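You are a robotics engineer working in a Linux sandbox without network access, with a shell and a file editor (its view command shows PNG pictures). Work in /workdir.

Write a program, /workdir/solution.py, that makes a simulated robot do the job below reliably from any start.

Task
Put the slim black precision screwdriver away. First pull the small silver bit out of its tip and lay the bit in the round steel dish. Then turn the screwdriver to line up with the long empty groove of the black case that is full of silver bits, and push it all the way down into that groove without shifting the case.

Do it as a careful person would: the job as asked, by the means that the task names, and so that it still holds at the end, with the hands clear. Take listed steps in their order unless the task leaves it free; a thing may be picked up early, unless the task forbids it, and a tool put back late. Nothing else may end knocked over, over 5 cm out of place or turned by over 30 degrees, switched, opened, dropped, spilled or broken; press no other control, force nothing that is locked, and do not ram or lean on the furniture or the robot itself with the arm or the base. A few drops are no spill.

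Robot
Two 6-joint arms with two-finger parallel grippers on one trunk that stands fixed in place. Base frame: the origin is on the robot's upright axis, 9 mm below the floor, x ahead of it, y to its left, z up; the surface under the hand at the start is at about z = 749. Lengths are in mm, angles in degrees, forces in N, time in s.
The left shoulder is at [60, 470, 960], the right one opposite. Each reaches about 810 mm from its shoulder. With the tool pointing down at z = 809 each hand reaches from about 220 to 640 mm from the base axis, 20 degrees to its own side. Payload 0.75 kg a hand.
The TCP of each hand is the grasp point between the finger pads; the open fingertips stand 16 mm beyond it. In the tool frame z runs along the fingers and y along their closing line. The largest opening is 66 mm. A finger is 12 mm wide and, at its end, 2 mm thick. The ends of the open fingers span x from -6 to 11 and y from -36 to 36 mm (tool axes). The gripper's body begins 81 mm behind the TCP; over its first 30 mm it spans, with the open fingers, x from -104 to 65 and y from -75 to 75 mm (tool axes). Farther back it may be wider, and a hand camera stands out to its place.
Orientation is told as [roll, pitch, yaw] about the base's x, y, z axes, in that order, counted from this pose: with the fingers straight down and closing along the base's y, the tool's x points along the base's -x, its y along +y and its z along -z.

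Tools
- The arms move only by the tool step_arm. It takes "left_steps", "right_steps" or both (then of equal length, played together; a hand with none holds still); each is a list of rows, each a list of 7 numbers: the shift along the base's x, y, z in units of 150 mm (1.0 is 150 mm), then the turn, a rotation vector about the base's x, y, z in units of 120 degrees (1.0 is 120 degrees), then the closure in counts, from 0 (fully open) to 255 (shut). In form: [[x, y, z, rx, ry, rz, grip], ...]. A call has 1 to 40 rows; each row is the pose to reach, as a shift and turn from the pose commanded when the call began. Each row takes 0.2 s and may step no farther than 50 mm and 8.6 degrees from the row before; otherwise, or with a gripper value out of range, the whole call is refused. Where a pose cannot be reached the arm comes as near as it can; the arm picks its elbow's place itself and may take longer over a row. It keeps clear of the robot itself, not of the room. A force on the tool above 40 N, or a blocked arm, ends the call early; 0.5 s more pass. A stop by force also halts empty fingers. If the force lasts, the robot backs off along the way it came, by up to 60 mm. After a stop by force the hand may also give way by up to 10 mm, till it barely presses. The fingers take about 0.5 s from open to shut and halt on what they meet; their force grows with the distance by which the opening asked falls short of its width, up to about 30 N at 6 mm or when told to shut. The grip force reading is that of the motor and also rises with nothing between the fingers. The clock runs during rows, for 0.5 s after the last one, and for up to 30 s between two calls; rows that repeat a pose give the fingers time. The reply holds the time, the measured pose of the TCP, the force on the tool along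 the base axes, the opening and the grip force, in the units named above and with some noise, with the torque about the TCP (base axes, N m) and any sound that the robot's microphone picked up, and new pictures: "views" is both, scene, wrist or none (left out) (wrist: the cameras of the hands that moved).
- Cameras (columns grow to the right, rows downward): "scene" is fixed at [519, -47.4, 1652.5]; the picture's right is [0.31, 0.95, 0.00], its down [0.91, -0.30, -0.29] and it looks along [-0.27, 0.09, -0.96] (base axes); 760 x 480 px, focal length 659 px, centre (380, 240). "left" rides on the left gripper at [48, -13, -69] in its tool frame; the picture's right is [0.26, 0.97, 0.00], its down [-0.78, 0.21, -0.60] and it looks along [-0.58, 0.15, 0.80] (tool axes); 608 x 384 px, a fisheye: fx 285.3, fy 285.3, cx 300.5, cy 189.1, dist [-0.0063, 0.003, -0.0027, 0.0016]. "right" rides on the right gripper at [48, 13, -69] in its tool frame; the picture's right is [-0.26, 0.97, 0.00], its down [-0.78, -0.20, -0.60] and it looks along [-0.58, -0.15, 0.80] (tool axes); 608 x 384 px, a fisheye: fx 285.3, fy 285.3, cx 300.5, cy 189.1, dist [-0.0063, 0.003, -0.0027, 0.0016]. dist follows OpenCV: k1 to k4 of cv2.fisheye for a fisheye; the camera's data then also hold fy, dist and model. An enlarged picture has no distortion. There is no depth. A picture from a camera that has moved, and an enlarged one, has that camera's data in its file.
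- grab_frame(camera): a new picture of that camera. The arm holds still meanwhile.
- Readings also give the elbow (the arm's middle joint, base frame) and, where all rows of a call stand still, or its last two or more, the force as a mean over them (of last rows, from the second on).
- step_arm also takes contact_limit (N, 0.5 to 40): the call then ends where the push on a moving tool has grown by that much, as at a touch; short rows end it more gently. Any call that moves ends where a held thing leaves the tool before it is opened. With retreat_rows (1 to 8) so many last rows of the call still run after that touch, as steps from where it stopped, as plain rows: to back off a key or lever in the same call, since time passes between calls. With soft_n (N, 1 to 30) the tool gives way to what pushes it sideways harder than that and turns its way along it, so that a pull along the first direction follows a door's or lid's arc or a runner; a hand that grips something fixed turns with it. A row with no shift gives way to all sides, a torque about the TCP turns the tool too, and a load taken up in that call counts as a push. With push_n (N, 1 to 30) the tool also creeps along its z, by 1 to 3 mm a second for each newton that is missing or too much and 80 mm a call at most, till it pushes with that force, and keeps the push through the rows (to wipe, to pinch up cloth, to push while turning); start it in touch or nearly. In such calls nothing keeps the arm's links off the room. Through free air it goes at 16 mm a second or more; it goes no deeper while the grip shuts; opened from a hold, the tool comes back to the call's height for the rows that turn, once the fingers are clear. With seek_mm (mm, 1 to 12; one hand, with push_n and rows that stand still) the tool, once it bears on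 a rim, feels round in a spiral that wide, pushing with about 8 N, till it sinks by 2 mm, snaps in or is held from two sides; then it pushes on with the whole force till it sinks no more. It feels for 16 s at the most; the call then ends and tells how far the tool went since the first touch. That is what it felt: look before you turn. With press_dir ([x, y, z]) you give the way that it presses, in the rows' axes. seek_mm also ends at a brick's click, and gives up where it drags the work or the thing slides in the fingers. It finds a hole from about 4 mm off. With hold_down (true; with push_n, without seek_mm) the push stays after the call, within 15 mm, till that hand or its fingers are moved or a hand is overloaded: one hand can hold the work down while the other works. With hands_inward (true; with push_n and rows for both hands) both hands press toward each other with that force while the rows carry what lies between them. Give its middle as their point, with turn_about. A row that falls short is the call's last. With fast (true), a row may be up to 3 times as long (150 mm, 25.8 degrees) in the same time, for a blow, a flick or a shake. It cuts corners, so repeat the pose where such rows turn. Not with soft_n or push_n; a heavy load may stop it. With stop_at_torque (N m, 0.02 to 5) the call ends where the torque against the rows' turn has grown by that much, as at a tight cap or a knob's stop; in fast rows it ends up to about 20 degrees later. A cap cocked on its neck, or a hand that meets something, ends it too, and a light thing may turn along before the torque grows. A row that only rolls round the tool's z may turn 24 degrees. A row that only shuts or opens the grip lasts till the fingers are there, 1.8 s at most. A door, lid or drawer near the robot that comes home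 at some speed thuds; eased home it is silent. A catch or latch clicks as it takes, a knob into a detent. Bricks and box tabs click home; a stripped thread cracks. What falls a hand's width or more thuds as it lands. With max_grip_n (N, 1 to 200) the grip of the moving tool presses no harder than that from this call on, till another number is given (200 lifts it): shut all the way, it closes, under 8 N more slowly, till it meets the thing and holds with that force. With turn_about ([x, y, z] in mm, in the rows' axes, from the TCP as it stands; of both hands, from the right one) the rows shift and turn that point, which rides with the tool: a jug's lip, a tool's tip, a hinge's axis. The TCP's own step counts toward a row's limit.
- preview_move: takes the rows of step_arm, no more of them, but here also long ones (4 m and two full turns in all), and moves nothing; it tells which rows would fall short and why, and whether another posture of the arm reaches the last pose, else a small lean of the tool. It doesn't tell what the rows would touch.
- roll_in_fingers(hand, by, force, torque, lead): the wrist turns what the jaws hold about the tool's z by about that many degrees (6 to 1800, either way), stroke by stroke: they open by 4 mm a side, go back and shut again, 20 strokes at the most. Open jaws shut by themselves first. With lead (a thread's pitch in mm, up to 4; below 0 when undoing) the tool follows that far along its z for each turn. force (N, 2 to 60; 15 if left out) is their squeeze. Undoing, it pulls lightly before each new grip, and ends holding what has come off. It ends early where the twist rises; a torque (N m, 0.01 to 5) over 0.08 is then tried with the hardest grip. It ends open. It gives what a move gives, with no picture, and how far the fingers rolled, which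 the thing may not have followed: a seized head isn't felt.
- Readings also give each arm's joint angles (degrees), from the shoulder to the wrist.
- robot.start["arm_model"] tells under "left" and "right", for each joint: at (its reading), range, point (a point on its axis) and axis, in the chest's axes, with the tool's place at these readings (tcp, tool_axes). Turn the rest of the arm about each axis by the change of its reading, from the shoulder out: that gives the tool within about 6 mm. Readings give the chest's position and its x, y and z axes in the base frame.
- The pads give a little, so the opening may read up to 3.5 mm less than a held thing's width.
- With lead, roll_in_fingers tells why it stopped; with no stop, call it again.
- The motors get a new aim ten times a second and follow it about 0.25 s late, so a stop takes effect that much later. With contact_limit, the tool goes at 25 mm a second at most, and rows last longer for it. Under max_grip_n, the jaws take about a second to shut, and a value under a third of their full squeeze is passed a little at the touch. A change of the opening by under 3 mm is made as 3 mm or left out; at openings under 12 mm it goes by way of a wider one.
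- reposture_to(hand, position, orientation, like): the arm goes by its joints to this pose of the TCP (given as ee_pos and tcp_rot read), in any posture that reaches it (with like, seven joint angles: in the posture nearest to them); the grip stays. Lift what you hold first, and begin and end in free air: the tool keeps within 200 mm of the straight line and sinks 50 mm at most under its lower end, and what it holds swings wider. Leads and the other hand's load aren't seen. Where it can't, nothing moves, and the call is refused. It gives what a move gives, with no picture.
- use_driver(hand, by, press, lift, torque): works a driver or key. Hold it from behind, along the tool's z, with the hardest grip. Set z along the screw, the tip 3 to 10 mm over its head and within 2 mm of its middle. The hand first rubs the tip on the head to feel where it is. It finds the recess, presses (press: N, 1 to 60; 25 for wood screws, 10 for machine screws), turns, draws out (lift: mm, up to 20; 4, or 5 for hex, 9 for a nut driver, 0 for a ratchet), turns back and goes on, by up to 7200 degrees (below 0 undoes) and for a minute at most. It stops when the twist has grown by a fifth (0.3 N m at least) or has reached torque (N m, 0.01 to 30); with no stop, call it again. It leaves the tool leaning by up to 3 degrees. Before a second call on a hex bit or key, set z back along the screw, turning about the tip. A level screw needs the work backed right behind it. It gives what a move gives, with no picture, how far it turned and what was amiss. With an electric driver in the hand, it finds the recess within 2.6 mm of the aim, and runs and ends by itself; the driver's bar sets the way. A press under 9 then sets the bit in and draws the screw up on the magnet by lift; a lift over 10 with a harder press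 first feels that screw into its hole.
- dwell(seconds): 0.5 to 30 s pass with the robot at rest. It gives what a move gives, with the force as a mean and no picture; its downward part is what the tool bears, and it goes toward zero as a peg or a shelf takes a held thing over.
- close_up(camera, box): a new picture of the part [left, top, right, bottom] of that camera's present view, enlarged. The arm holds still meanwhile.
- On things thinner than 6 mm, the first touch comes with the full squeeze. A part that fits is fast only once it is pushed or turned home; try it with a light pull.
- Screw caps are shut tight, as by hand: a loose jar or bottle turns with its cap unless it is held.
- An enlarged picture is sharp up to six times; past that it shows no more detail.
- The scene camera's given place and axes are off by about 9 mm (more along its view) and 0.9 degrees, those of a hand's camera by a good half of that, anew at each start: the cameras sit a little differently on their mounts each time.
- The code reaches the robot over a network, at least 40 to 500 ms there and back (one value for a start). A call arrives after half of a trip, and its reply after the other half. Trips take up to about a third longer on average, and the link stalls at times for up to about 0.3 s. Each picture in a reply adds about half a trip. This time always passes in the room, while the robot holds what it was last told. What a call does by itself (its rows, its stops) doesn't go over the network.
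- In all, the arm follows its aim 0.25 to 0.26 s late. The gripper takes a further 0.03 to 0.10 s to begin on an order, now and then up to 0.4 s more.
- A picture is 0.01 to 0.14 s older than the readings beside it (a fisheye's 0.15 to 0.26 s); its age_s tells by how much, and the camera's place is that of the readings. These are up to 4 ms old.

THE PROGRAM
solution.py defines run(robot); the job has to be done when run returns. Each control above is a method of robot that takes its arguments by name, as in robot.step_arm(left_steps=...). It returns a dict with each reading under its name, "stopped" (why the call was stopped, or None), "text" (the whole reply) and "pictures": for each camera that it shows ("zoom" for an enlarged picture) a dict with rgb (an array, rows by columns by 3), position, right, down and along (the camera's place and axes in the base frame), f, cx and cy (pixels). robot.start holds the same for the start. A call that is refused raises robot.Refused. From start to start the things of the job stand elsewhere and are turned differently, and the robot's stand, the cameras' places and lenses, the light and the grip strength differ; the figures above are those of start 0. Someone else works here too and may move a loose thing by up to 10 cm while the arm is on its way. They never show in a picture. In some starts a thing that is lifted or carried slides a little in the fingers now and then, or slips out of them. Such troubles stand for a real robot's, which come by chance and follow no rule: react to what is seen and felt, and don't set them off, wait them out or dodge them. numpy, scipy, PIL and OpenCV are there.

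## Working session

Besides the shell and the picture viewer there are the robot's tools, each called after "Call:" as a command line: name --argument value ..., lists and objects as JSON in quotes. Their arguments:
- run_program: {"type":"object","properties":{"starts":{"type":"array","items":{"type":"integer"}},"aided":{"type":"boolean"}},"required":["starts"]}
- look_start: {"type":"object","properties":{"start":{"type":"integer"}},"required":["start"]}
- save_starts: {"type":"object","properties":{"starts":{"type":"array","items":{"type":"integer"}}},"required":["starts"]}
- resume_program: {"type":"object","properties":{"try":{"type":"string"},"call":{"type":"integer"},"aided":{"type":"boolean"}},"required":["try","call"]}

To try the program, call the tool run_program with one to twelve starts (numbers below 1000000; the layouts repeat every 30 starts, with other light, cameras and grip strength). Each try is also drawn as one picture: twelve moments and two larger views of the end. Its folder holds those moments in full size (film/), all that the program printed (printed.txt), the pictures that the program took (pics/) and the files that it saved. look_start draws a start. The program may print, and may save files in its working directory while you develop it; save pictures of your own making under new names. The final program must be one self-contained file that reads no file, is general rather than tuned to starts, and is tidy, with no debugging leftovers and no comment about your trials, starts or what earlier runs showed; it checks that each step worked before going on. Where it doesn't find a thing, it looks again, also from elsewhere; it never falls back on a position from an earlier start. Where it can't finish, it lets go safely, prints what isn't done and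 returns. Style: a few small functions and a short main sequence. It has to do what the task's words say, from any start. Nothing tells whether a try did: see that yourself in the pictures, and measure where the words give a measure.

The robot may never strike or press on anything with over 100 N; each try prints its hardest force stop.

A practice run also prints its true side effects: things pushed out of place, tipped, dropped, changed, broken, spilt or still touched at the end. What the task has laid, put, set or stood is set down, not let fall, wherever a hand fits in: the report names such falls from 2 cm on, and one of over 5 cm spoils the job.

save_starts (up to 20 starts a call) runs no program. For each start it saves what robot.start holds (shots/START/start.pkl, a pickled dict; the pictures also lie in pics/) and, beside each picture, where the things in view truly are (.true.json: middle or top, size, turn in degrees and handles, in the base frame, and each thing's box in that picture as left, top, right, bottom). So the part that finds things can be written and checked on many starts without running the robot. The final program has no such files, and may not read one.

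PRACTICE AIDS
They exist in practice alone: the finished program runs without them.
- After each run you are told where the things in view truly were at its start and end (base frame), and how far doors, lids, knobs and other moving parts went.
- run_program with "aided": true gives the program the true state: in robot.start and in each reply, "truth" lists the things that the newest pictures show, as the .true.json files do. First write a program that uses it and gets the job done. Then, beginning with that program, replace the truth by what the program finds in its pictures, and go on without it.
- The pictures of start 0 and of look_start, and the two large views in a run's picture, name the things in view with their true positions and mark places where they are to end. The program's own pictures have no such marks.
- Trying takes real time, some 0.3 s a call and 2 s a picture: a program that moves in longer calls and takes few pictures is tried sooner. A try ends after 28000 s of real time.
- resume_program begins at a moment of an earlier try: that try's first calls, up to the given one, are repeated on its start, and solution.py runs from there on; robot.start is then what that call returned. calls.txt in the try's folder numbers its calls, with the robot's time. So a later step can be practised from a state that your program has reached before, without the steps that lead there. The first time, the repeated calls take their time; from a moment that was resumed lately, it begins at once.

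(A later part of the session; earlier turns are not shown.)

```bash
cd /workdir && ls && cat mk.sh mkfinal.sh && wc -l part*.py && cat part3.py
```

```text
an1.py
an2.py
an3.py
arm.py
base.py
bycase.pkl
dev.py
e1.py
e2.py
e3.py
e4.py
e5.py
ed.py
f1.py
f2.py
final_v1.py
hook1.py
hook2.py
hook3.py
kin.py
ld.py
lg.py
lk1.py
m1.py
m2.py
m3.py
mk.sh
mkfinal.sh
mont.py
nt.sh
ov.py
p1.py
part1.py
part1_old.py
part2.py
part3.py
part3_old.py
pics
refit.py
runs
see.py
sh2.py
sh3.py
shots
show.py
solution.py
start0
summ.py
t1.py
t10.py
t11.py
t12.py
t13.py
t14.py
t15.py
t16.py
t17.py
t18.py
t19.py
t2.py
t20.py
t21.py
t22.py
t23.py
t24.py
t25.py
t26.py
t27.py
t28.py
t29.py
t3.py
t30.py
t31.py
t4.py
t5.py
t6.py
t7.py
t8.py
t9.py
v
wide.pkl
x1.py
cat part1.py part2.py part3.py dev.py $1 > solution.py && python3 -c "import solution"
cat part1.py part2.py part3.py | grep -vE '^\s*(note|truth)\(' > solution.py && python3 -c "import solution" && wc -l solution.py
  482 part1.py
  422 part1_old.py
  180 part2.py
  537 part3.py
  398 part3_old.py
 2019 total


# ---------------------------------------------------------------- finding things

GOOD_FIT = .62


class Job:
    """The cameras and hands, and what is known of the things."""

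    def __init__(self, robot):
        self.scene, self.left, self.right = Camera(robot, 'scene'), Hand(robot, 'left'), Hand(robot, 'right')
        self.robot, self.hands = robot, (self.left, self.right)
        self.right.other, self.left.other = self.hands
        self.places = {}        # where each thing was last seen
        self.spot = None        # a bare place on the table to work over
        self.bare_case = None   # the case's pose for the scene camera, and a picture of it without the screwdriver
        self.pinch = PINCH      # where the left hand is to take the bit
        self.bit_last = None    # where the left hand last had the bit
        self.laid = False       # whether the screwdriver is taken to be in the groove


def picture(camera, thing, T=None, margin=0):
    """The camera's whole view, or a close one of the thing at a pose."""
    view = camera.look(None if T is None else np.vstack(placed(T, thing.shape)), margin)
    if camera.held is not None and thing is not DRIVER:
        view.hidden |= view.cover(placed(camera.T @ camera.held, DRIVER.shape), 8)
    return view


def find(camera, thing, expected=()):
    """Searches a camera's whole view for the thing, then the places where it is expected; None if it is not there."""
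    fits = [(None, .7)]
    for guess in [*candidates(picture(camera, thing), thing, camera.table), *expected]:
        view = picture(camera, thing, guess, 25)
        ray = guess[:3, 3] - view.pose[:3, 3]
        fits += [fit_thing(view, thing, moved(guess @ pose(rot('z', turn)), ray * rise / ray[2]), 12)
                 for turn in ((0,) if thing is DISH else (0, 180)) for rise in (0, -22, 22)]
        if best(fits)[1] > .82:
            break
    return best(fits)[0]


def track(hand, thing, seen, doubt):
    """Measures the thing again where it was seen."""
    view = picture(hand, thing, seen, 12 + doubt)
    T, quality = best(fit_thing(view, thing, moved(seen, rise * doubt * UP), doubt) for rise in (0, .6, -.6))
    if quality < thing.least_fit:
        raise Trouble(f'the {thing.name} is no longer where the {hand.name} hand saw it')
    return T


def locate(job, thing):
    """Roughly where the thing lies: as last seen, else by the scene camera, else by the hands' cameras."""
    if thing.name not in job.places:
        park(*job.hands)
        T = find(job.scene, thing)
        for hand in job.hands:
            for side in (250, 50):
                if T is None:
                    hand.move(shift(320, -side * hand.sign, hand.table + 150) @ pitched(0), 45)
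                    T = find(hand, thing)
            park(hand)
        if T is None:
            raise Trouble(f'the {thing.name} is nowhere to be seen')
        job.places[thing.name] = T
    return job.places[thing.name]


def sight(job, hand, thing, viewpoint):
    """Finds the thing with the hand's camera, from a viewpoint in the thing's frame or from others near it."""
    expected = level(locate(job, thing), hand.table + thing.origin)
    for aside, rise in ((0, 0), (-50, 30), (50, 70)):
        goal = hand.within_reach(moved(expected @ viewpoint @ shift(y=aside), rise * UP))
        hand.settle(goal, 10, 25 if hand.loaded else 45)
        T = find(hand, thing, [expected])
        if T is not None:
            job.places[thing.name] = T
            return T
    del job.places[thing.name]
    raise Trouble(f'the {hand.name} hand does not see the {thing.name}')


def approach(hand, thing, seen, stations):
    """Goes through poses given in the thing's frame and measures the thing anew at each."""
    for station in stations:
        before, goal = hand.T, seen @ station
        hand.settle(shift(max(hand.cramp(goal), 0)) @ goal, 1 + apart(station, stations[-1]) / 15)
        seen = track(hand, thing, seen, min(2 + apart(hand.T, before) / 8, 15))
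    return seen


# ---------------------------------------------------------------- handling the screwdriver

def rise(hand):
    """Brings the hand up clear of everything on the table."""
    missing = hand.table + 90 - hand.T[2, 3]
    if missing > 25:
        hand.move(hand.within_reach(moved(hand.T, missing * UP)))


def park(*hands):
    """Takes hands aside; with a load they stay over the table."""
    for hand in hands:
        x, y, height = (340, 330, 100) if hand.loaded else (250, 510, 200)
        goal = shift(x, -y * hand.sign, hand.table + height) @ pitched(25 if hand.held is not None else 0)
        if apart(goal, hand.T) > 40:
            rise(hand)
            hand.move(goal, 25 if hand.loaded else 45)


def grasp(pitch, roll=0, turn=0, along=-8):
    """The fingertips' pose on the screwdriver, in its frame."""
    depth = DRIVER_RADIUS - 5 * np.sin(np.radians(abs(pitch) + abs(roll)))
    return pose(rot('xz', [roll, turn]), (along, 0, 0)) @ shift(z=-depth) @ pitched(pitch)


HOLD = grasp(25)
PINCH = shift(SOCKET + 4.5, 0, -4.5) @ pitched(-48)


def near_hold(hand):
    hold = inv(hand.held)
    return 9 < hand.gap < 14 and apart(hold, HOLD) < 14 and norm(turn_between(hold, HOLD)) < 14


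def holds_well(hand):
    """Measures how the screwdriver sits in the hand; against black only its cap shows."""
    view = picture(hand, DRIVER, hand.T @ hand.held, 15)
    slid, (cap_fit,) = fit(view, hand.T @ hand.held, [cap_edge(view)], (8, .3, .1, .01, .01, .01))
    T, quality = fit_driver(view, slid, (4, .8, 2, 1, 4, 1))
    note('held q', cap_fit, quality, hand.gap, (inv(slid) @ hand.T)[:3, 3], (inv(T) @ hand.T)[:3, 3], turn_between(pitched(25), inv(T) @ hand.T))
    if quality > .8 or cap_fit > .55:
        hand.held = inv(hand.T) @ (T if quality > .8 else slid)
    return max(quality, cap_fit) > .5 and near_hold(hand)


def hold_out(job):
    """Brings the screwdriver over the bare spot, where it shows well; tells whether it sits well in the hand."""
    right = job.right
    right.settle(pose(rot('z', 75), (*job.spot[:2], right.table + 75)) @ inv(right.held), 3)
    return holds_well(right)


def lift_driver(job, hand, hold):
    hand.grip(0)
    job.places.pop(DRIVER.name, None)
    if not 5.5 < hand.gap < 14:
        hand.grip(26)
        raise Trouble(f'the {hand.name} hand missed the screwdriver')
    hand.held = inv(hold)
    hand.move(moved(hand.T, 45 * UP))


def pick_up(job, hand, hold):
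    park(hand.other)
    hand.grip(66)
    seen = sight(job, hand, DRIVER, pose(rot('z', heading(hold @ pitched(0)))) @ shift(-75, 0, 115) @ pitched(8))
    if hand.strain(seen @ hold) > 35:
        raise Trouble(f'the {hand.name} hand cannot reach the screwdriver')
    hand.grip(26)
    seen = approach(hand, DRIVER, seen, [hold @ shift(z=-distance) for distance in (65, 25)])
    hand.touch_down(seen @ hold, 6, 18)
    note('at grasp', (inv(seen) @ hand.T)[:3, 3], 'want', hold[:3, 3], hand.force)
    hand.table = hand.T[2, 3] - 2
    lift_driver(job, hand, hold)


def put_down(job, hand):
    """Sets the screwdriver down on the bare spot, turned to suit this hand and the right one."""
    park(hand.other)
    middle = (*job.spot[:2], hand.table + DRIVER_RADIUS)
    driver = min((pose(rot('z', turn), middle) for turn in (20, 40, 0, 60, -20, 80)),
                 key=lambda T: hand.strain(T @ inv(hand.held)) + job.right.strain(T @ HOLD @ shift(z=-25)))
    place = hand.within_reach(driver @ inv(hand.held))
    hand.move(moved(place, max(50, (hand.T - place)[2, 3]) * UP))
    hand.touch_down(place, 18, 30)
    job.places[DRIVER.name], hand.held = hand.T @ hand.held, None
    hand.grip(26)
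    park(hand)


def clear_of_case(T):
    """Whether the open fingers fit at this pose in the case's frame."""
    tips, roots = (np.vstack(fingers(21, [section])) for section in FINGER_END)
    points = apply(T, np.linspace(tips, roots, 16))
    return np.all(points[..., 2] > relief(points) - 2.5)


def nudge(hand, start, end):
    """Pushes with shut fingertips from one pose to another."""
    hand.grip(0)
    for T, height in ((start, 25), (start, 0), (end, 0), (end, 25)):
        hand.settle(moved(T, height * UP), 1.3 + height / 10, 25 if height else 5)


def holds_by_case(driver):
    """The fingertips' poses, in the case's frame, that get round the screwdriver, each with how awkward it is."""
    for pitch, roll, turn, along in product((0, 15, -15), (0, 20, -20), (0, 180), range(-48, 52, 4)):
        hold = level(driver, apply(driver, rot('z', turn) @ (along, 0, 0))[2]) @ grasp(pitch, roll, turn, along)
        if clear_of_case(hold):
            yield hold, abs(along) + abs(roll) + abs(pitch) / 2 + hold[2, 3] + inv(hold)[0, 3] / 10


def free_driver(job):
    """If the screwdriver has fallen on the case or against it, brings it to the bare spot."""
    park(*job.hands)
    right, (scene_case, before) = job.right, job.bare_case
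    driver = driver_by_case(before, picture(job.scene, CASE, scene_case, 110), scene_case)
    note('by case', None if driver is None else (driver[:3, 3], round(heading(driver)), driver[2, 0].round(2)))
    truth(job.robot, 'scene')
    if driver is None or all(clear_of_case(level(driver, DRIVER_RADIUS) @ shift(x, y) @ HOLD)
                             for x in (-50, 0, 50) for y in (-8, 8)):
        return
    if abs(driver[0, 3] - GROOVE_X) < 5 and abs(driver[1, 3]) < 20 and abs(driver[0, 0]) < .15:
        job.laid = True
        raise Trouble('the screwdriver has fallen into the groove')
    right.grip(50)
    case, holds = sight(job, right, CASE, shift(-20, 0, 120) @ pitched(0)), list(holds_by_case(driver))
    if not holds:
        push_past_corner(right, case, driver)
        raise Trouble('the screwdriver lay too close to the case to be gripped')
    hold, _ = min(holds, key=lambda choice: choice[1] + 3 * right.strain(case @ choice[0]))
    note('rescue hold', (inv(driver) @ hold)[:3, 3], turn_between(pitched(0), inv(level(driver, 0)) @ hold))
    case = sight(job, right, CASE, pose(hold[:3, :3]) @ shift(30, 0, -125))
    right.grip(21)
    for distance in (70, 35):
        with suppress(Trouble):
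            case = approach(right, CASE, case, [hold @ shift(z=-distance)])
    room = max(depth for depth in (0, 3, 6, 9) if clear_of_case(moved(hold, -depth * UP)))
    right.touch_down(case @ hold, 9, room + 3, must_touch=False)
    lift_driver(job, right, inv(driver) @ hold)
    put_down(job, right)


def push_past_corner(hand, case, driver):
    """Pushes the screwdriver lengthwise, so that one end stands out beyond the case."""
    middle, axis = driver[:3, 3], level(driver, 0)[:3, 0]
    axis *= np.sign(axis @ middle)
    outward = (middle - axis * (axis @ middle)) * (1, 1, 0)
    across = pose(rot('z', (heading(driver) % 180) - 90), middle + 4 * outward / norm(outward)) @ pitched(0)
    case = approach(hand, CASE, case, [moved(across, 60 * UP - 50 * axis)])
    nudge(hand, *(case @ moved(across, -distance * axis) for distance in (68, 10)))


def take_driver(job):
    """Gets the screwdriver into the right hand; if that cannot grip it well, it is moved to the bare spot first."""
    right = job.right
    for hand in job.hands:
        if hand.held is not None:
            if hand is right and near_hold(hand) and hold_out(job):
                return
            put_down(job, hand)
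    if DRIVER.name not in job.places:
        free_driver(job)
    driver = level(locate(job, DRIVER), right.table)
    if right.strain(driver @ HOLD) > 8:
        choices = [(hand, grasp(*angles), hand.strain(driver @ grasp(*angles)) + abs(angles[1]) + angles[2] / 10)
                   for angles in product((25, 35, 5, -15), (0, 18, -18), (0, 180)) for hand in job.hands]
        hand, hold, _ = min(choices, key=lambda choice: choice[2])
        note('handover', hand.name, turn_between(pitched(0), hold), _)
        pick_up(job, hand, hold)
        put_down(job, hand)
    pick_up(job, right, HOLD)
    if not hold_out(job):
        raise Trouble('the screwdriver sits badly in the fingers')


# ---------------------------------------------------------------- handling the bit

def face_tip(job):
    """Brings the left hand before the screwdriver's tip and returns the screwdriver's pose as that hand sees it."""
    left, right = job.hands
    driver = right.T @ right.held
    if not left.loaded:
        left.grip(18)
    if apart(left.T, driver @ PINCH) > 150:
        left.move(moved(driver @ PINCH @ shift(z=-90), 60 * UP), 45)
    left.settle(driver @ PINCH @ shift(z=-80), 3)
    view = picture(left, FRONT, driver, 40)
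    seen, quality = best(fit_thing(view, FRONT, driver @ shift(x, y), 15) for x in (0, -20, 20) for y in (0, -20, 20))
    if quality < GOOD_FIT:
        raise Trouble('the left hand does not see the tip of the screwdriver')
    return seen


def over_dish(job):
    """Brings the left hand over the dish; returns the pose of its fingertips on the dish's floor."""
    left, right = job.hands
    dish = locate(job, DISH)
    too_near = 170 - norm((dish - right.T)[:2, 3])
    if too_near > 10:
        right.move(moved(right.T, too_near * rot('z', 75) @ (-1, 0, 0)))
    x, y, _ = dish[:3, 3] - left.shoulder
    floor = pose(rot('z', np.degrees(np.arctan2(y, x)) + 120), DISH_FLOOR * UP) @ pitched(-30)
    dish = sight(job, left, DISH, floor @ shift(-12, 0, -60))
    dish = approach(left, DISH, dish, [floor @ shift(z=-42)])
    left.table = dish[2, 3]
    return dish @ floor


def look_for_bit(hand, place, reach, on_wood=True):
    return lying_bit(hand.look(np.array([place]), reach + 15), place, reach, on_wood)


def bit_in_dish(job, floor):
    for backed in ((-25, 0, -60), (-20, 30, -80)):
        job.left.move(floor @ shift(*backed))
        dish = track(job.left, DISH, level(floor, floor[2, 3] - DISH_FLOOR), 10)
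        if look_for_bit(job.left, apply(dish, (DISH_FLOOR + 2) * UP), 35, on_wood=False) is not None:
            return True
    return False


def search_table(job):
    """Looks for the bit around where the left hand lost it, facing the dish to see under its rim."""
    left, dish = job.left, locate(job, DISH)
    park(job.right)
    for offset in ((0, 0), (0, -70), (70, 0), (-70, 0), (0, 70), (90, -90), (-90, -90), (90, 90), (-90, 90)):
        place = np.append(job.bit_last[:2, 3] + offset, left.table + 2)
        x, y, _ = dish[:3, 3] - place
        facing = pose(rot('z', np.clip(np.degrees(np.arctan2(y, x)), -80, 80)), place)
        left.settle(left.within_reach(facing @ shift(0, 0, 110) @ pitched(0)), 10, 45)
        bit = look_for_bit(left, place, 65)
        if bit is not None:
            return bit


def bit_grasp(job, bit):
    """The fingertips' pose on the table: along the bit, or askew where the dish or the arm demands it."""
    def cost(T):
        at_rim = apply(T, [(-9, 25, -30), (-9, -25, -30), (-9, 0, -30), (11, 25, -30), (11, -25, -30), (22, 0, -30)])
        room = norm((at_rim - locate(job, DISH)[:3, 3])[:, :2], axis=1).min() - DISH_RADIUS
        return job.left.strain(T) + max(8 - room, 0) + 25 * (T[:3, 1] @ bit[:3, 0]) ** 2 + 5 * abs(T[2, 0])

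    return min((level(bit, job.left.table) @ pose(rot('z', turn)) @ pitched(pitch)
                for turn in range(0, 360, 15) for pitch in (0, 15)),
               key=lambda T: cost(T) + norm(turn_between(job.left.T, T)) / 40)


def pick_up_bit(job, bit):
    """A first touch short of the bit gives the table's height, and with that the bit's exact place."""
    left = job.left
    left.grip(24)
    for height, short, doubt in ((45, 20, 18), (24, 0, 6)):
        left.settle(moved(bit_grasp(job, bit), height * UP), 2)
        bit = look_for_bit(left, level(bit, left.table + 2)[:3, 3], 25)
        if bit is None:
            raise Trouble('the left hand lost sight of the bit')
        left.touch_down(bit_grasp(job, bit) @ shift(short), doubt, doubt + 15)
        left.table = left.T[2, 3]
        truth(left.robot, 'left')
    left.grip(14)
    left.grip(0)
    if not left.loaded or left.gap > 5:
        left.grip(24)
        raise Trouble('the left hand missed the bit')
    left.move(moved(left.T, 55 * UP) @ shift(15))


# ---------------------------------------------------------------- the steps

def look_around(job):
    driver, case, _ = (locate(job, thing) for thing in (DRIVER, CASE, DISH))
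    job.bare_case = case, picture(job.scene, CASE, case, 110)
    job.spot = bare_spot(job.scene.look(), job.scene.table, driver)


def measure_fingers(job):
    """Each hand looks at its fingertips against the table, at several places if something dark is behind them."""
    for hand in job.hands:
        results = []
        for x, y in ((310, -370 * hand.sign), job.spot[:2] - (30, 0), (330, -280 * hand.sign), (300, -150 * hand.sign)):
            hand.move(shift(x, y, hand.table + 85) @ pitched(0), 45)
            results.append(hand.find_fingertips())
            note('tips', hand.name, results[-1][0][:3, 3], results[-1][1])
            if best(results)[1] > .85:
                break
        park(hand)
        if best(results)[1] < GOOD_FIT:
            raise Trouble(f'the {hand.name} hand does not make out its fingertips')
        hand.tip = best(results)[0]


def pull_bit(job):
    """Done when the bit is held clear of the socket, or the socket is seen empty."""
    take_driver(job)
    left, pinch = job.left, job.pinch
    seen = approach(left, FRONT, face_tip(job), [pinch @ shift(z=-40)])
    if job.bit_last is not None and (left.loaded or socket_empty(picture(left, FRONT, seen, 12), seen)):
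        return
    seen = approach(left, FRONT, seen, [pinch @ shift(z=-18), pinch])
    if apart(seen @ pinch, left.T) > 1.5:
        seen = approach(left, FRONT, seen, [pinch])
    note('at pinch', (inv(seen) @ left.T)[:3, 3], 'want', pinch[:3, 3])
    job.bit_last, left.table = left.T, seen[2, 3] - 75
    left.grip(0)
    note('pinched', left.gap)
    on_socket = left.gap > 5
    if on_socket:
        left.grip(18)
    left.move(moved(left.T, 28 * seen[:3, 0]), 3, touching=True)
    seen = track(left, FRONT, seen, 6)
    note('pulled', left.gap, (inv(seen) @ left.T)[:3, 3])
    held_clear = left.loaded and apart(seen @ pinch, left.T) > 15
    if not held_clear and not socket_empty(picture(left, FRONT, seen, 12), seen):
        job.pinch = shift(2 if on_socket else -1) @ PINCH
        left.grip(18)
        left.move(left.T @ shift(z=-80))
        raise Trouble('the bit did not come out')


def lay_bit(job):
    """Done when the bit is seen in the dish, or has left the fingers inside it and lies nowhere around."""
    left = job.left
    if not left.loaded:
        left.grip(18)
        floor = over_dish(job)
        if bit_in_dish(job, floor):
            return
        bit = search_table(job)
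        if bit is None and apart(job.bit_last, floor) < 60:
            return
        if bit is None:
            raise Trouble('the bit is neither in the dish nor on the table')
        pick_up_bit(job, bit)
    floor = over_dish(job)
    left.touch_down(floor, 12, 24)
    note('in dish', left.gap, (left.T - floor)[:3, 3])
    job.bit_last = left.T
    left.grip(14)
    if not bit_in_dish(job, floor):
        raise Trouble('the bit is not seen in the dish')


def lay_driver(job):
    """The fingers do not fit into the groove, so they let go at its mouth, just clear of the case."""
    park(job.left)
    take_driver(job)
    right = job.right
    mouth = shift(GROOVE_X, 0, CASE_HEIGHT + DRIVER_RADIUS) @ pose(rot('z', 90)) @ shift(-1.5, 1, 4.5)
    case = sight(job, right, CASE, mouth @ shift(-53, -25, 82) @ inv(right.held))
    for offset in ((-33, -14, 45), (-13, -5, 25), (0, 0, 9)):
        case = approach(right, CASE, case, [mouth @ shift(*offset) @ inv(right.held)])
    truth(job.robot, 'right', inv(case @ mouth) @ right.T @ right.held)
    job.places[CASE.name] = case
    if not holds_well(right):
        raise Trouble('the screwdriver has shifted in the fingers')
    right.settle(case @ mouth @ inv(right.held), 1, 4)
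    truth(job.robot, 'right', inv(case @ mouth) @ right.T @ right.held)
    right.held, job.laid = None, True
    right.grip(17)
    truth(job.robot, 'right')
    rise(right)


def stow_driver(job):
    """Pushes on the screwdriver with both fingertips; their height tells whether it is all the way down."""
    if not job.laid:
        lay_driver(job)
    right = job.right
    right.grip(50)
    push = shift(GROOVE_X, 0, CASE_HEIGHT) @ pitched(0)
    case = sight(job, right, CASE, shift(20, 0, 100) @ push)
    case = approach(right, CASE, case, [shift(z=height) @ push for height in (45, 22)])
    right.touch_down(case @ push, 15, 21)
    touched = right.T
    note('felt', (inv(case) @ right.T)[:3, 3], right.force)
    truth(job.robot, 'right')
    if not -5 < (inv(case) @ touched - push)[2, 3] < 10.5:
        job.laid = False
        raise Trouble('the screwdriver is not in the groove')
    right.move(right.lowered(touched, 13), 4, touching=True)
    stands_out = (inv(case) @ right.T - push)[2, 3]
    note('pushed', (inv(case) @ right.T)[:3, 3], right.force)
    right.move(right.lowered(touched, -4), 4, touching=True)
    truth(job.robot, 'right')
    if stands_out > 3.5:
        right.move(case @ shift(z=25) @ push)
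        for end in (-1, 1):
            nudge(right, *(case @ shift(y=end * along, z=3.5) @ push for along in (85, 56)))
        raise Trouble('an end of the screwdriver lay on the rim')


# ---------------------------------------------------------------- the main sequence

def recover(job):
    """After a step went wrong: notes what has left the hands and lifts them clear."""
    reply = job.robot.dwell(seconds=1)
    for hand in job.hands:
        hand.read(reply)
        if hand is job.left and hand.closure == 255 and hand.held is None:
            job.bit_last = hand.T
        if hand.closure == 255 and not hand.loaded:
            hand.held = None
            hand.grip(4)
        with suppress(Trouble):
            rise(hand)


def persist(step, job, tries):
    """Repeats a step till it works; tells whether it did."""
    for _ in range(tries):
        try:
            step(job)
            return True
        except (Trouble, job.robot.Refused) as trouble:
            print(f'{step.__name__}: {trouble}')
            recover(job)
    return False


def clear_hands(job):
    """Sets down whatever the hands still hold and takes them aside."""
    for hand in reversed(job.hands):
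        with suppress(Trouble, job.robot.Refused):
            if hand.held is not None:
                put_down(job, hand)
            elif hand.loaded:
                place = shift(job.spot[0], job.spot[1] + 40, hand.table) @ pitched(0)
                hand.move(moved(place, 70 * UP))
                hand.touch_down(place, 18, 30)
                hand.grip(14)
            park(hand)


def run(robot):
    job = Job(robot)
    steps = [(look_around, 3, 'find the things'), (measure_fingers, 3, 'measure the fingertips'),
             (pull_bit, 12, 'pull the bit out'), (lay_bit, 10, 'lay the bit in the dish'),
             (stow_driver, 14, 'push the screwdriver into the groove')]
    while steps and persist(steps[0][0], job, steps[0][1]):
        note('== done', steps[0][0].__name__)
        steps.pop(0)
    clear_hands(job)
    if steps:
        print('Not done: ' + '; '.join(words for _, _, words in steps))
```

```bash
cd /workdir && cat part2.py dev.py nt.sh ed.py
```

```text
# ---------------------------------------------------------------- cameras and arms

class Camera:
    """`table` is the table's height as this camera has it: a rough figure till it is measured."""

    def __init__(self, robot, name):
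        self.robot, self.name, self.table, self.held = robot, name, 740., None
        self.wide = View(robot.start['pictures'][name])

    def look(self, points=None, margin=0):
        """A new picture: the whole view, or enlarged around the points with a margin in mm."""
        if points is None:
            reply = self.robot.grab_frame(camera=self.name)
        else:
            uv, size = self.wide.project(points), np.array(self.wide.light.shape[::-1])
            margin *= self.wide.scale(points.mean(0))
            border = np.array([60 * self.wide.fisheye, 0])
            low = np.clip(uv.min(0) - margin, border, size - border - 40)
            high = np.clip(uv.max(0) + margin, low + 40, size - border)
            reply = self.robot.close_up(camera=self.name, box=[int(x) for x in (*low, *high)])
        return View(next(iter(reply['pictures'].values())))


class Hand(Camera):
    """An arm. `T` is the pose of the middle between its fingertips, `held` that of the screwdriver from there."""

    PLAY = np.array([.14, .95, .38, .1, .16, .14])    # how far friction lets each joint trail its command
    NOTICE = np.array([.04, .06, .07, .15, .12, .15])  # the least change of a joint that is worth a command
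    BULK = [(0, 0, -200), (48, 0, -69), (-42, 0, -95), (0, 67, -95), (0, -67, -95)]  # wrist, camera and gripper

    def __init__(self, robot, side):
        super().__init__(robot, side)
        self.sign = 1 if side == 'right' else -1
        self.shoulder = np.array([60., -470. * self.sign, 960.])
        self.tip, self.closure, self.other = shift(z=16), 0, None
        self.read(robot.start)
        self.mount = inv(self.tcp) @ self.wide.pose
        self.aim, self.way, self.play = self.q, np.zeros(6), self.PLAY

    @property
    def T(self):
        return self.tcp @ self.tip

    @property
    def loaded(self):
        return self.closure == 255 and self.gap > .8

    def read(self, reply):
        self.tcp = pose(rot('xyz', reply[self.name + '_tcp_rot']) @ DOWN, reply[self.name + '_ee_pos'])
        self.q, self.gap = self.joints(self.tcp), reply[self.name + '_finger_gap']
        self.force = np.array(reply[self.name + '_wrist_force'])

    def forward(self, q):
        upper = rot('ZY', [self.sign * q[0], q[1]])
        lower = upper @ rot('y', q[2])
        R = lower @ rot('ZYZ', [self.sign * q[3], q[4], self.sign * q[5]])
        return pose(R, self.shoulder + upper @ (60, 0, 300) + 300 * lower[:, 2] + 200 * R[:, 2])

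    def joints(self, tcp):
        wrist = apply(tcp, (0, 0, -200)) - self.shoulder
        upper, kink = np.hypot(60, 300), np.arctan2(60, 300)
        bend = np.arccos(np.clip((wrist @ wrist - upper ** 2 - 300 ** 2) / (600 * upper), -1, 1))
        lean = np.arctan2(norm(wrist[:2]), wrist[2]) - np.arctan2(300 * np.sin(bend), upper + 300 * np.cos(bend))
        swing = np.arctan2(wrist[1], wrist[0])
        lower = Rotation.from_euler('ZY', [swing, lean + bend])
        a, b, c = (lower.inv() * Rotation.from_matrix(tcp[:3, :3])).as_euler('ZYZ')
        return np.degrees([self.sign * swing, lean - kink, bend + kink, self.sign * a, b, self.sign * c])

    def stretch(self, T):
        """How far the wrist is from the shoulder with the fingertips at this pose."""
        return norm(apply(T @ inv(self.tip), (0, 0, -200)) - self.shoulder)

    def cramp(self, T):
        """How much too near the trunk the hand is at this pose."""
        return 200 - apply(T @ inv(self.tip), self.BULK)[:, 0].min()

    def strain(self, T):
        """How far a pose lies outside what the arm reaches with ease."""
        q = self.joints(T @ inv(self.tip))
        wrist = max(20 - q[4], abs(q[3]) - 140, abs(q[5]) - 150, 0)
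        return max(self.stretch(T) - 560, 0) + 2 * max(self.cramp(T) + 12, 0) + 5 * wrist

    def within_reach(self, T):
        inward = self.shoulder - apply(T @ inv(self.tip), (0, 0, -200))
        T = moved(T, inward * max(1 - 580 / norm(inward), 0))
        return shift(max(self.cramp(T), 0)) @ T

    def command(self, aims, **options):
        """Sends joint angles as rows, with more rows between those that lie far apart; tells why it ended early."""
        path, last = [], self.aim
        for aim in aims:
            A, B = self.forward(last), self.forward(aim)
            count = int(max(apart(A, B) / 45, norm(turn_between(A, B)) / 8)) + 1
            path += list(np.linspace(last, aim, count + 1)[1:])
            last = aim
        for first in range(0, len(path), 40):
            A, part = self.forward(self.aim), path[first:first + 40]
            rows = [[*((B - A)[:3, 3] / 150), *(turn_between(A, B) / 120), self.closure]
                    for B in map(self.forward, part)]
            reply = self.robot.step_arm(**{self.name + '_steps': rows}, **options)
            self.read(reply)
            self.other.read(reply)
            self.aim = self.q if reply['stopped'] else part[-1]
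            if reply['stopped']:
                return reply['stopped']

    def move(self, goal, step=25., touching=False):
        """Goes straight to the goal, leading each joint by its play, and learns from where it ends up."""
        if self.stretch(goal) > 600:
            raise Trouble(f'the {self.name} hand does not reach far enough')
        ahead = self.joints(goal @ inv(self.tip)) - self.q
        if abs(ahead[3] + ahead[5]) > 120:
            halfway = self.forward(self.q + ahead / 2) @ self.tip
            self.move(pose(halfway[:3, :3], (self.T + goal)[:3, 3] / 2), step)
        start, way, at, aims = self.T, np.zeros(6), self.q, []
        turn, travel = turn_between(start, goal), (goal - start)[:3, 3]
        count = int(max(norm(travel) / step, norm(turn) / 5)) + 1
        for share in np.arange(1, count + 1) / count:
            q = self.joints(pose(turned(share * turn) @ start[:3, :3], start[:3, 3] + share * travel) @ inv(self.tip))
            worth = abs(q - at) > self.NOTICE
            way, at = np.where(worth, np.sign(q - at), way), np.where(worth, q, at)
            aims.append(at + way * self.play)
        stopped = self.command(aims + aims[-1:] * 2)
        if stopped:
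            raise Trouble(f'the {self.name} arm was stopped: {stopped}')
        if not touching:
            miss = (at - self.q) * abs(way)
            miss *= np.where(abs(miss) > .3, 1, .6)
            turned_back = (way * self.way < 0) & (norm(travel) < 30) & (norm(turn) < 5)
            play = np.clip(self.play + .5 * turned_back * way * miss, .5 * self.PLAY, 1.5 * self.PLAY)
            self.aim, self.play = self.aim - miss + way * (play - self.play), play
        self.way = np.where(way != 0, way, self.way)

    def settle(self, goal, within=1.2, step=25.):
        for _ in range(8):
            self.move(goal, step)
            if apart(goal, self.T) < within and norm(turn_between(self.T, goal)) < within:
                return
        if apart(goal, self.T) > within + 8:
            raise Trouble(f'the {self.name} hand does not get to its place')

    def lowered(self, T, depth):
        """A pose farther down and a little toward the shoulder: so the soft arm presses without dragging."""
        inward = (self.shoulder - T[:3, 3]) * (1, 1, 0)
        return moved(T, depth * (.45 * inward / norm(inward) - UP))

    def touch_down(self, goal, above, below, must_touch=True):
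        """Goes down in small steps, from so far above the goal to so far below, till something holds the hand back."""
        self.settle(self.lowered(goal, -above), 1 + above / 10)
        for depth in np.arange(3 - above, below + 1, 3):
            before = self.T[2, 3]
            self.move(self.lowered(goal, depth), 8, touching=True)
            note('   down', depth, self.T[2, 3] - before, self.T[2, 3] - goal[2, 3] + depth, self.force)
            lag = self.T[2, 3] - goal[2, 3] + depth
            if before - self.T[2, 3] < 1 and lag > (4 if self.force[2] > 2 else 9):
                return
        if must_touch:
            raise Trouble(f'the {self.name} hand felt nothing under it')

    def grip(self, gap):
        """Sets the opening with the arm at ease; 0 shuts the fingers with their full force."""
        self.closure = round(255 * (1 - gap / 66))
        self.command([self.q] * 6)

    def look(self, points=None, margin=0):
        self.wide.pose = self.tcp @ self.mount
        view = super().look(points, margin)
        view.hidden |= view.cover(placed(self.T, fingers(self.gap, WHOLE_FINGER)), 4)
        return view

    def find_fingertips(self):
        """Where the open fingers are from the TCP, by the hand's own camera, and how well that fits."""
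        ends, roots = fingers(self.gap, FINGER_END), fingers(self.gap, FINGER_ROOT)
        self.wide.pose = self.tcp @ self.mount
        view = super().look(np.vstack(placed(self.T, ends)), 16)
        part = Part(ends, without_glints(view.light, 5), .03, lambda T: view.cover(placed(T, roots), 2))
        T, shares = fit(view, self.T, [part], (8, 8, 8, .4, .4, .4))
        return inv(self.tcp) @ T, shares[0]


# ---------------- development only
import pickle as _pickle, traceback as _tb
np.set_printoptions(precision=1, suppress=True, linewidth=170)
_LOG, _PICS, _CALLS = [], [], [0]
import builtins as _b, io as _io
_NOTES = _io.StringIO()
def _p(*a): _b.print(*a, file=_NOTES)
def print(*a): _b.print('[%d]' % _CALLS[0], *[str(x)[:900 if 'Traceback' in str(x) or 'File' in str(x) else 110] for x in a]); _p('[%d] PRINT' % _CALLS[0], *a)
def note(*a): _p('[%d]' % _CALLS[0], *[round(float(x), 2) if isinstance(x, float) else x for x in a])
def truth(robot, cam, seen=None):
    if 'truth' not in robot._r.start: return
    r = robot.grab_frame(camera=cam); ts = r.get('truth', [])
    g = [t for t in ts if t['name'] == 'bit case groove']; d = [t for t in ts if 'precision' in t['name']]
    if g and d and cam != 'left':
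        G = pose(rot('z', (g[0]['yaw'] - 90) % 180), g[0]['top'])
        t = apply(inv(G), d[0]['centre']) + (0, 0, 7)
        note('TRUE', t, d[0]['tilt'], 'groove', np.array(g[0]['top'][:2] + [g[0]['yaw']]), *(() if seen is None else ('seen-true', seen[:3, 3] + (0, 0, 28.5) - t)))
    else: note('TRUE', [(t['name'][:9], t.get('centre', t.get('top')), t.get('tilt')) for t in ts if 'precision' in t['name'] or 'dish' in t['name'] or ('bit' in t['name'] and 'case' not in t['name'] and t['size'][2] < 24 and t.get('tilt', 0) > 45)])
_init = View.__init__
def _view(self, picture):
    _init(self, picture); self.n = len(_PICS); _PICS.append(dict(pic=dict(picture), call=_CALLS[0]))
View.__init__ = _view
_fit_thing = fit_thing
def fit_thing(view, thing, guess, doubt, *a, **k):
    T, q = _fit_thing(view, thing, guess, doubt, *a, **k)
    _LOG.append(dict(n=view.n, hidden=np.packbits(view.hidden), thing=thing.name, guess=guess, doubt=doubt, T=T, q=q))
    if doubt not in (12, 15) or q > .6: _p('   #%d %s d%.0f q%.2f' % (view.n, thing.name[:5], doubt, q), T[:3, 3], (T - guess)[:3, 3], turn_between(guess, T))
    return T, q
_fit_driver = fit_driver
def fit_driver(view, guess, doubts, *a):
    T, q = _fit_driver(view, guess, doubts, *a)
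    if doubts[0] != doubts[1]: _LOG.append(dict(n=view.n, hidden=np.packbits(view.hidden), thing='screwdriver', guess=guess, doubt=doubts, T=T, q=q)); _p('   #%d in hand' % view.n)
    return T, q
class _Robot:
    def __init__(s, r):
        s._r = r
        if len(r.start.get('pictures', {})) < 3:
            s.start = dict(r.dwell(seconds=.5)); s.start['pictures'] = {c: r.grab_frame(camera=c)['pictures'][c] for c in ('scene', 'left', 'right')}
    def __getattr__(s, k):
        f = getattr(s._r, k)
        if k in ('start', 'Refused'): return f
        def g(**kw):
            r = f(**kw); _CALLS[0] += 1
            _LOG.append(dict(call=_CALLS[0], fn=k, kw=kw, r={a: b for a, b in r.items() if a != 'pictures'}))
            for l in r.get('text', '').split('\n'):
                if any(w in l for w in ('sound', 'heard', 'click', 'thud', 'microphone')): note('SOUND', l)
            if r.get('stopped'): note('STOPPED', r['stopped'])
            return r
        return g
_run = run
def run(robot):
    try: _run(_Robot(robot))
    except Exception: print(_tb.format_exc()[-900:])
    finally:
        for p in _PICS: p['pic']['rgb'] = cv2.imencode('.jpg', np.ascontiguousarray(p['pic']['rgb'][..., ::-1]), [cv2.IMWRITE_JPEG_QUALITY, 97, cv2.IMWRITE_JPEG_SAMPLING_FACTOR, cv2.IMWRITE_JPEG_SAMPLING_FACTOR_444])[1]
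        open('notes.txt', 'w').write(_NOTES.getvalue())
        _pickle.dump(dict(log=_LOG, pics=_PICS), open('log.pkl', 'wb'))

# sh nt.sh RUN from to : notes between two calls, best fit of each picture only
python3 - "$@" <<'P'
import sys,re
run,a,b=sys.argv[1].replace('_','_start'),int(sys.argv[2]),int(sys.argv[3])
import pickle
D=pickle.load(open(f'/workdir/runs/{run}/log.pkl','rb')); out=[]; 
for l in open(f'/workdir/runs/{run}/notes.txt'):
    l=re.sub(r' +',' ',l.strip()).replace('[ ','[').replace(' ]',']')
    m=re.match(r'#(\d+) \w+ d\d+ q(\S+)',l)
    if m:
        if not a<=D['pics'][int(m[1])]['call']<=b: continue
        if out and out[-1][0]==m[1]:
            if float(m[2])>out[-1][1]: out[-1]=(m[1],float(m[2]),l)
        else: out.append((m[1],float(m[2]),l))
    m=re.match(r'\[(\d+)\]',l)
    if m and a<=int(m[1])<=b and ' down ' not in l and 'STOPPED' not in l: out.append((0,0,l))
for o in out: print(o[2][:125])
P
class F:
    def __init__(s,n): s.n=n; s.s=open(n).read()
    def __enter__(s): return s
    def __exit__(s,*a):
        if a[0] is None: open(s.n,'w').write(s.s)
    def sub(s,name,new):
        a=s.s.index('\ndef '+name+'(')+1; b=s.s.find('\n\n\n',a)
        s.s=s.s[:a]+new.strip('\n')+(s.s[b:] if b>0 else '\n') if new else s.s[:a]+s.s[b+3:]
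    def rep(s,a,b):
        assert a in s.s,a
        s.s=s.s.replace(a,b)
```

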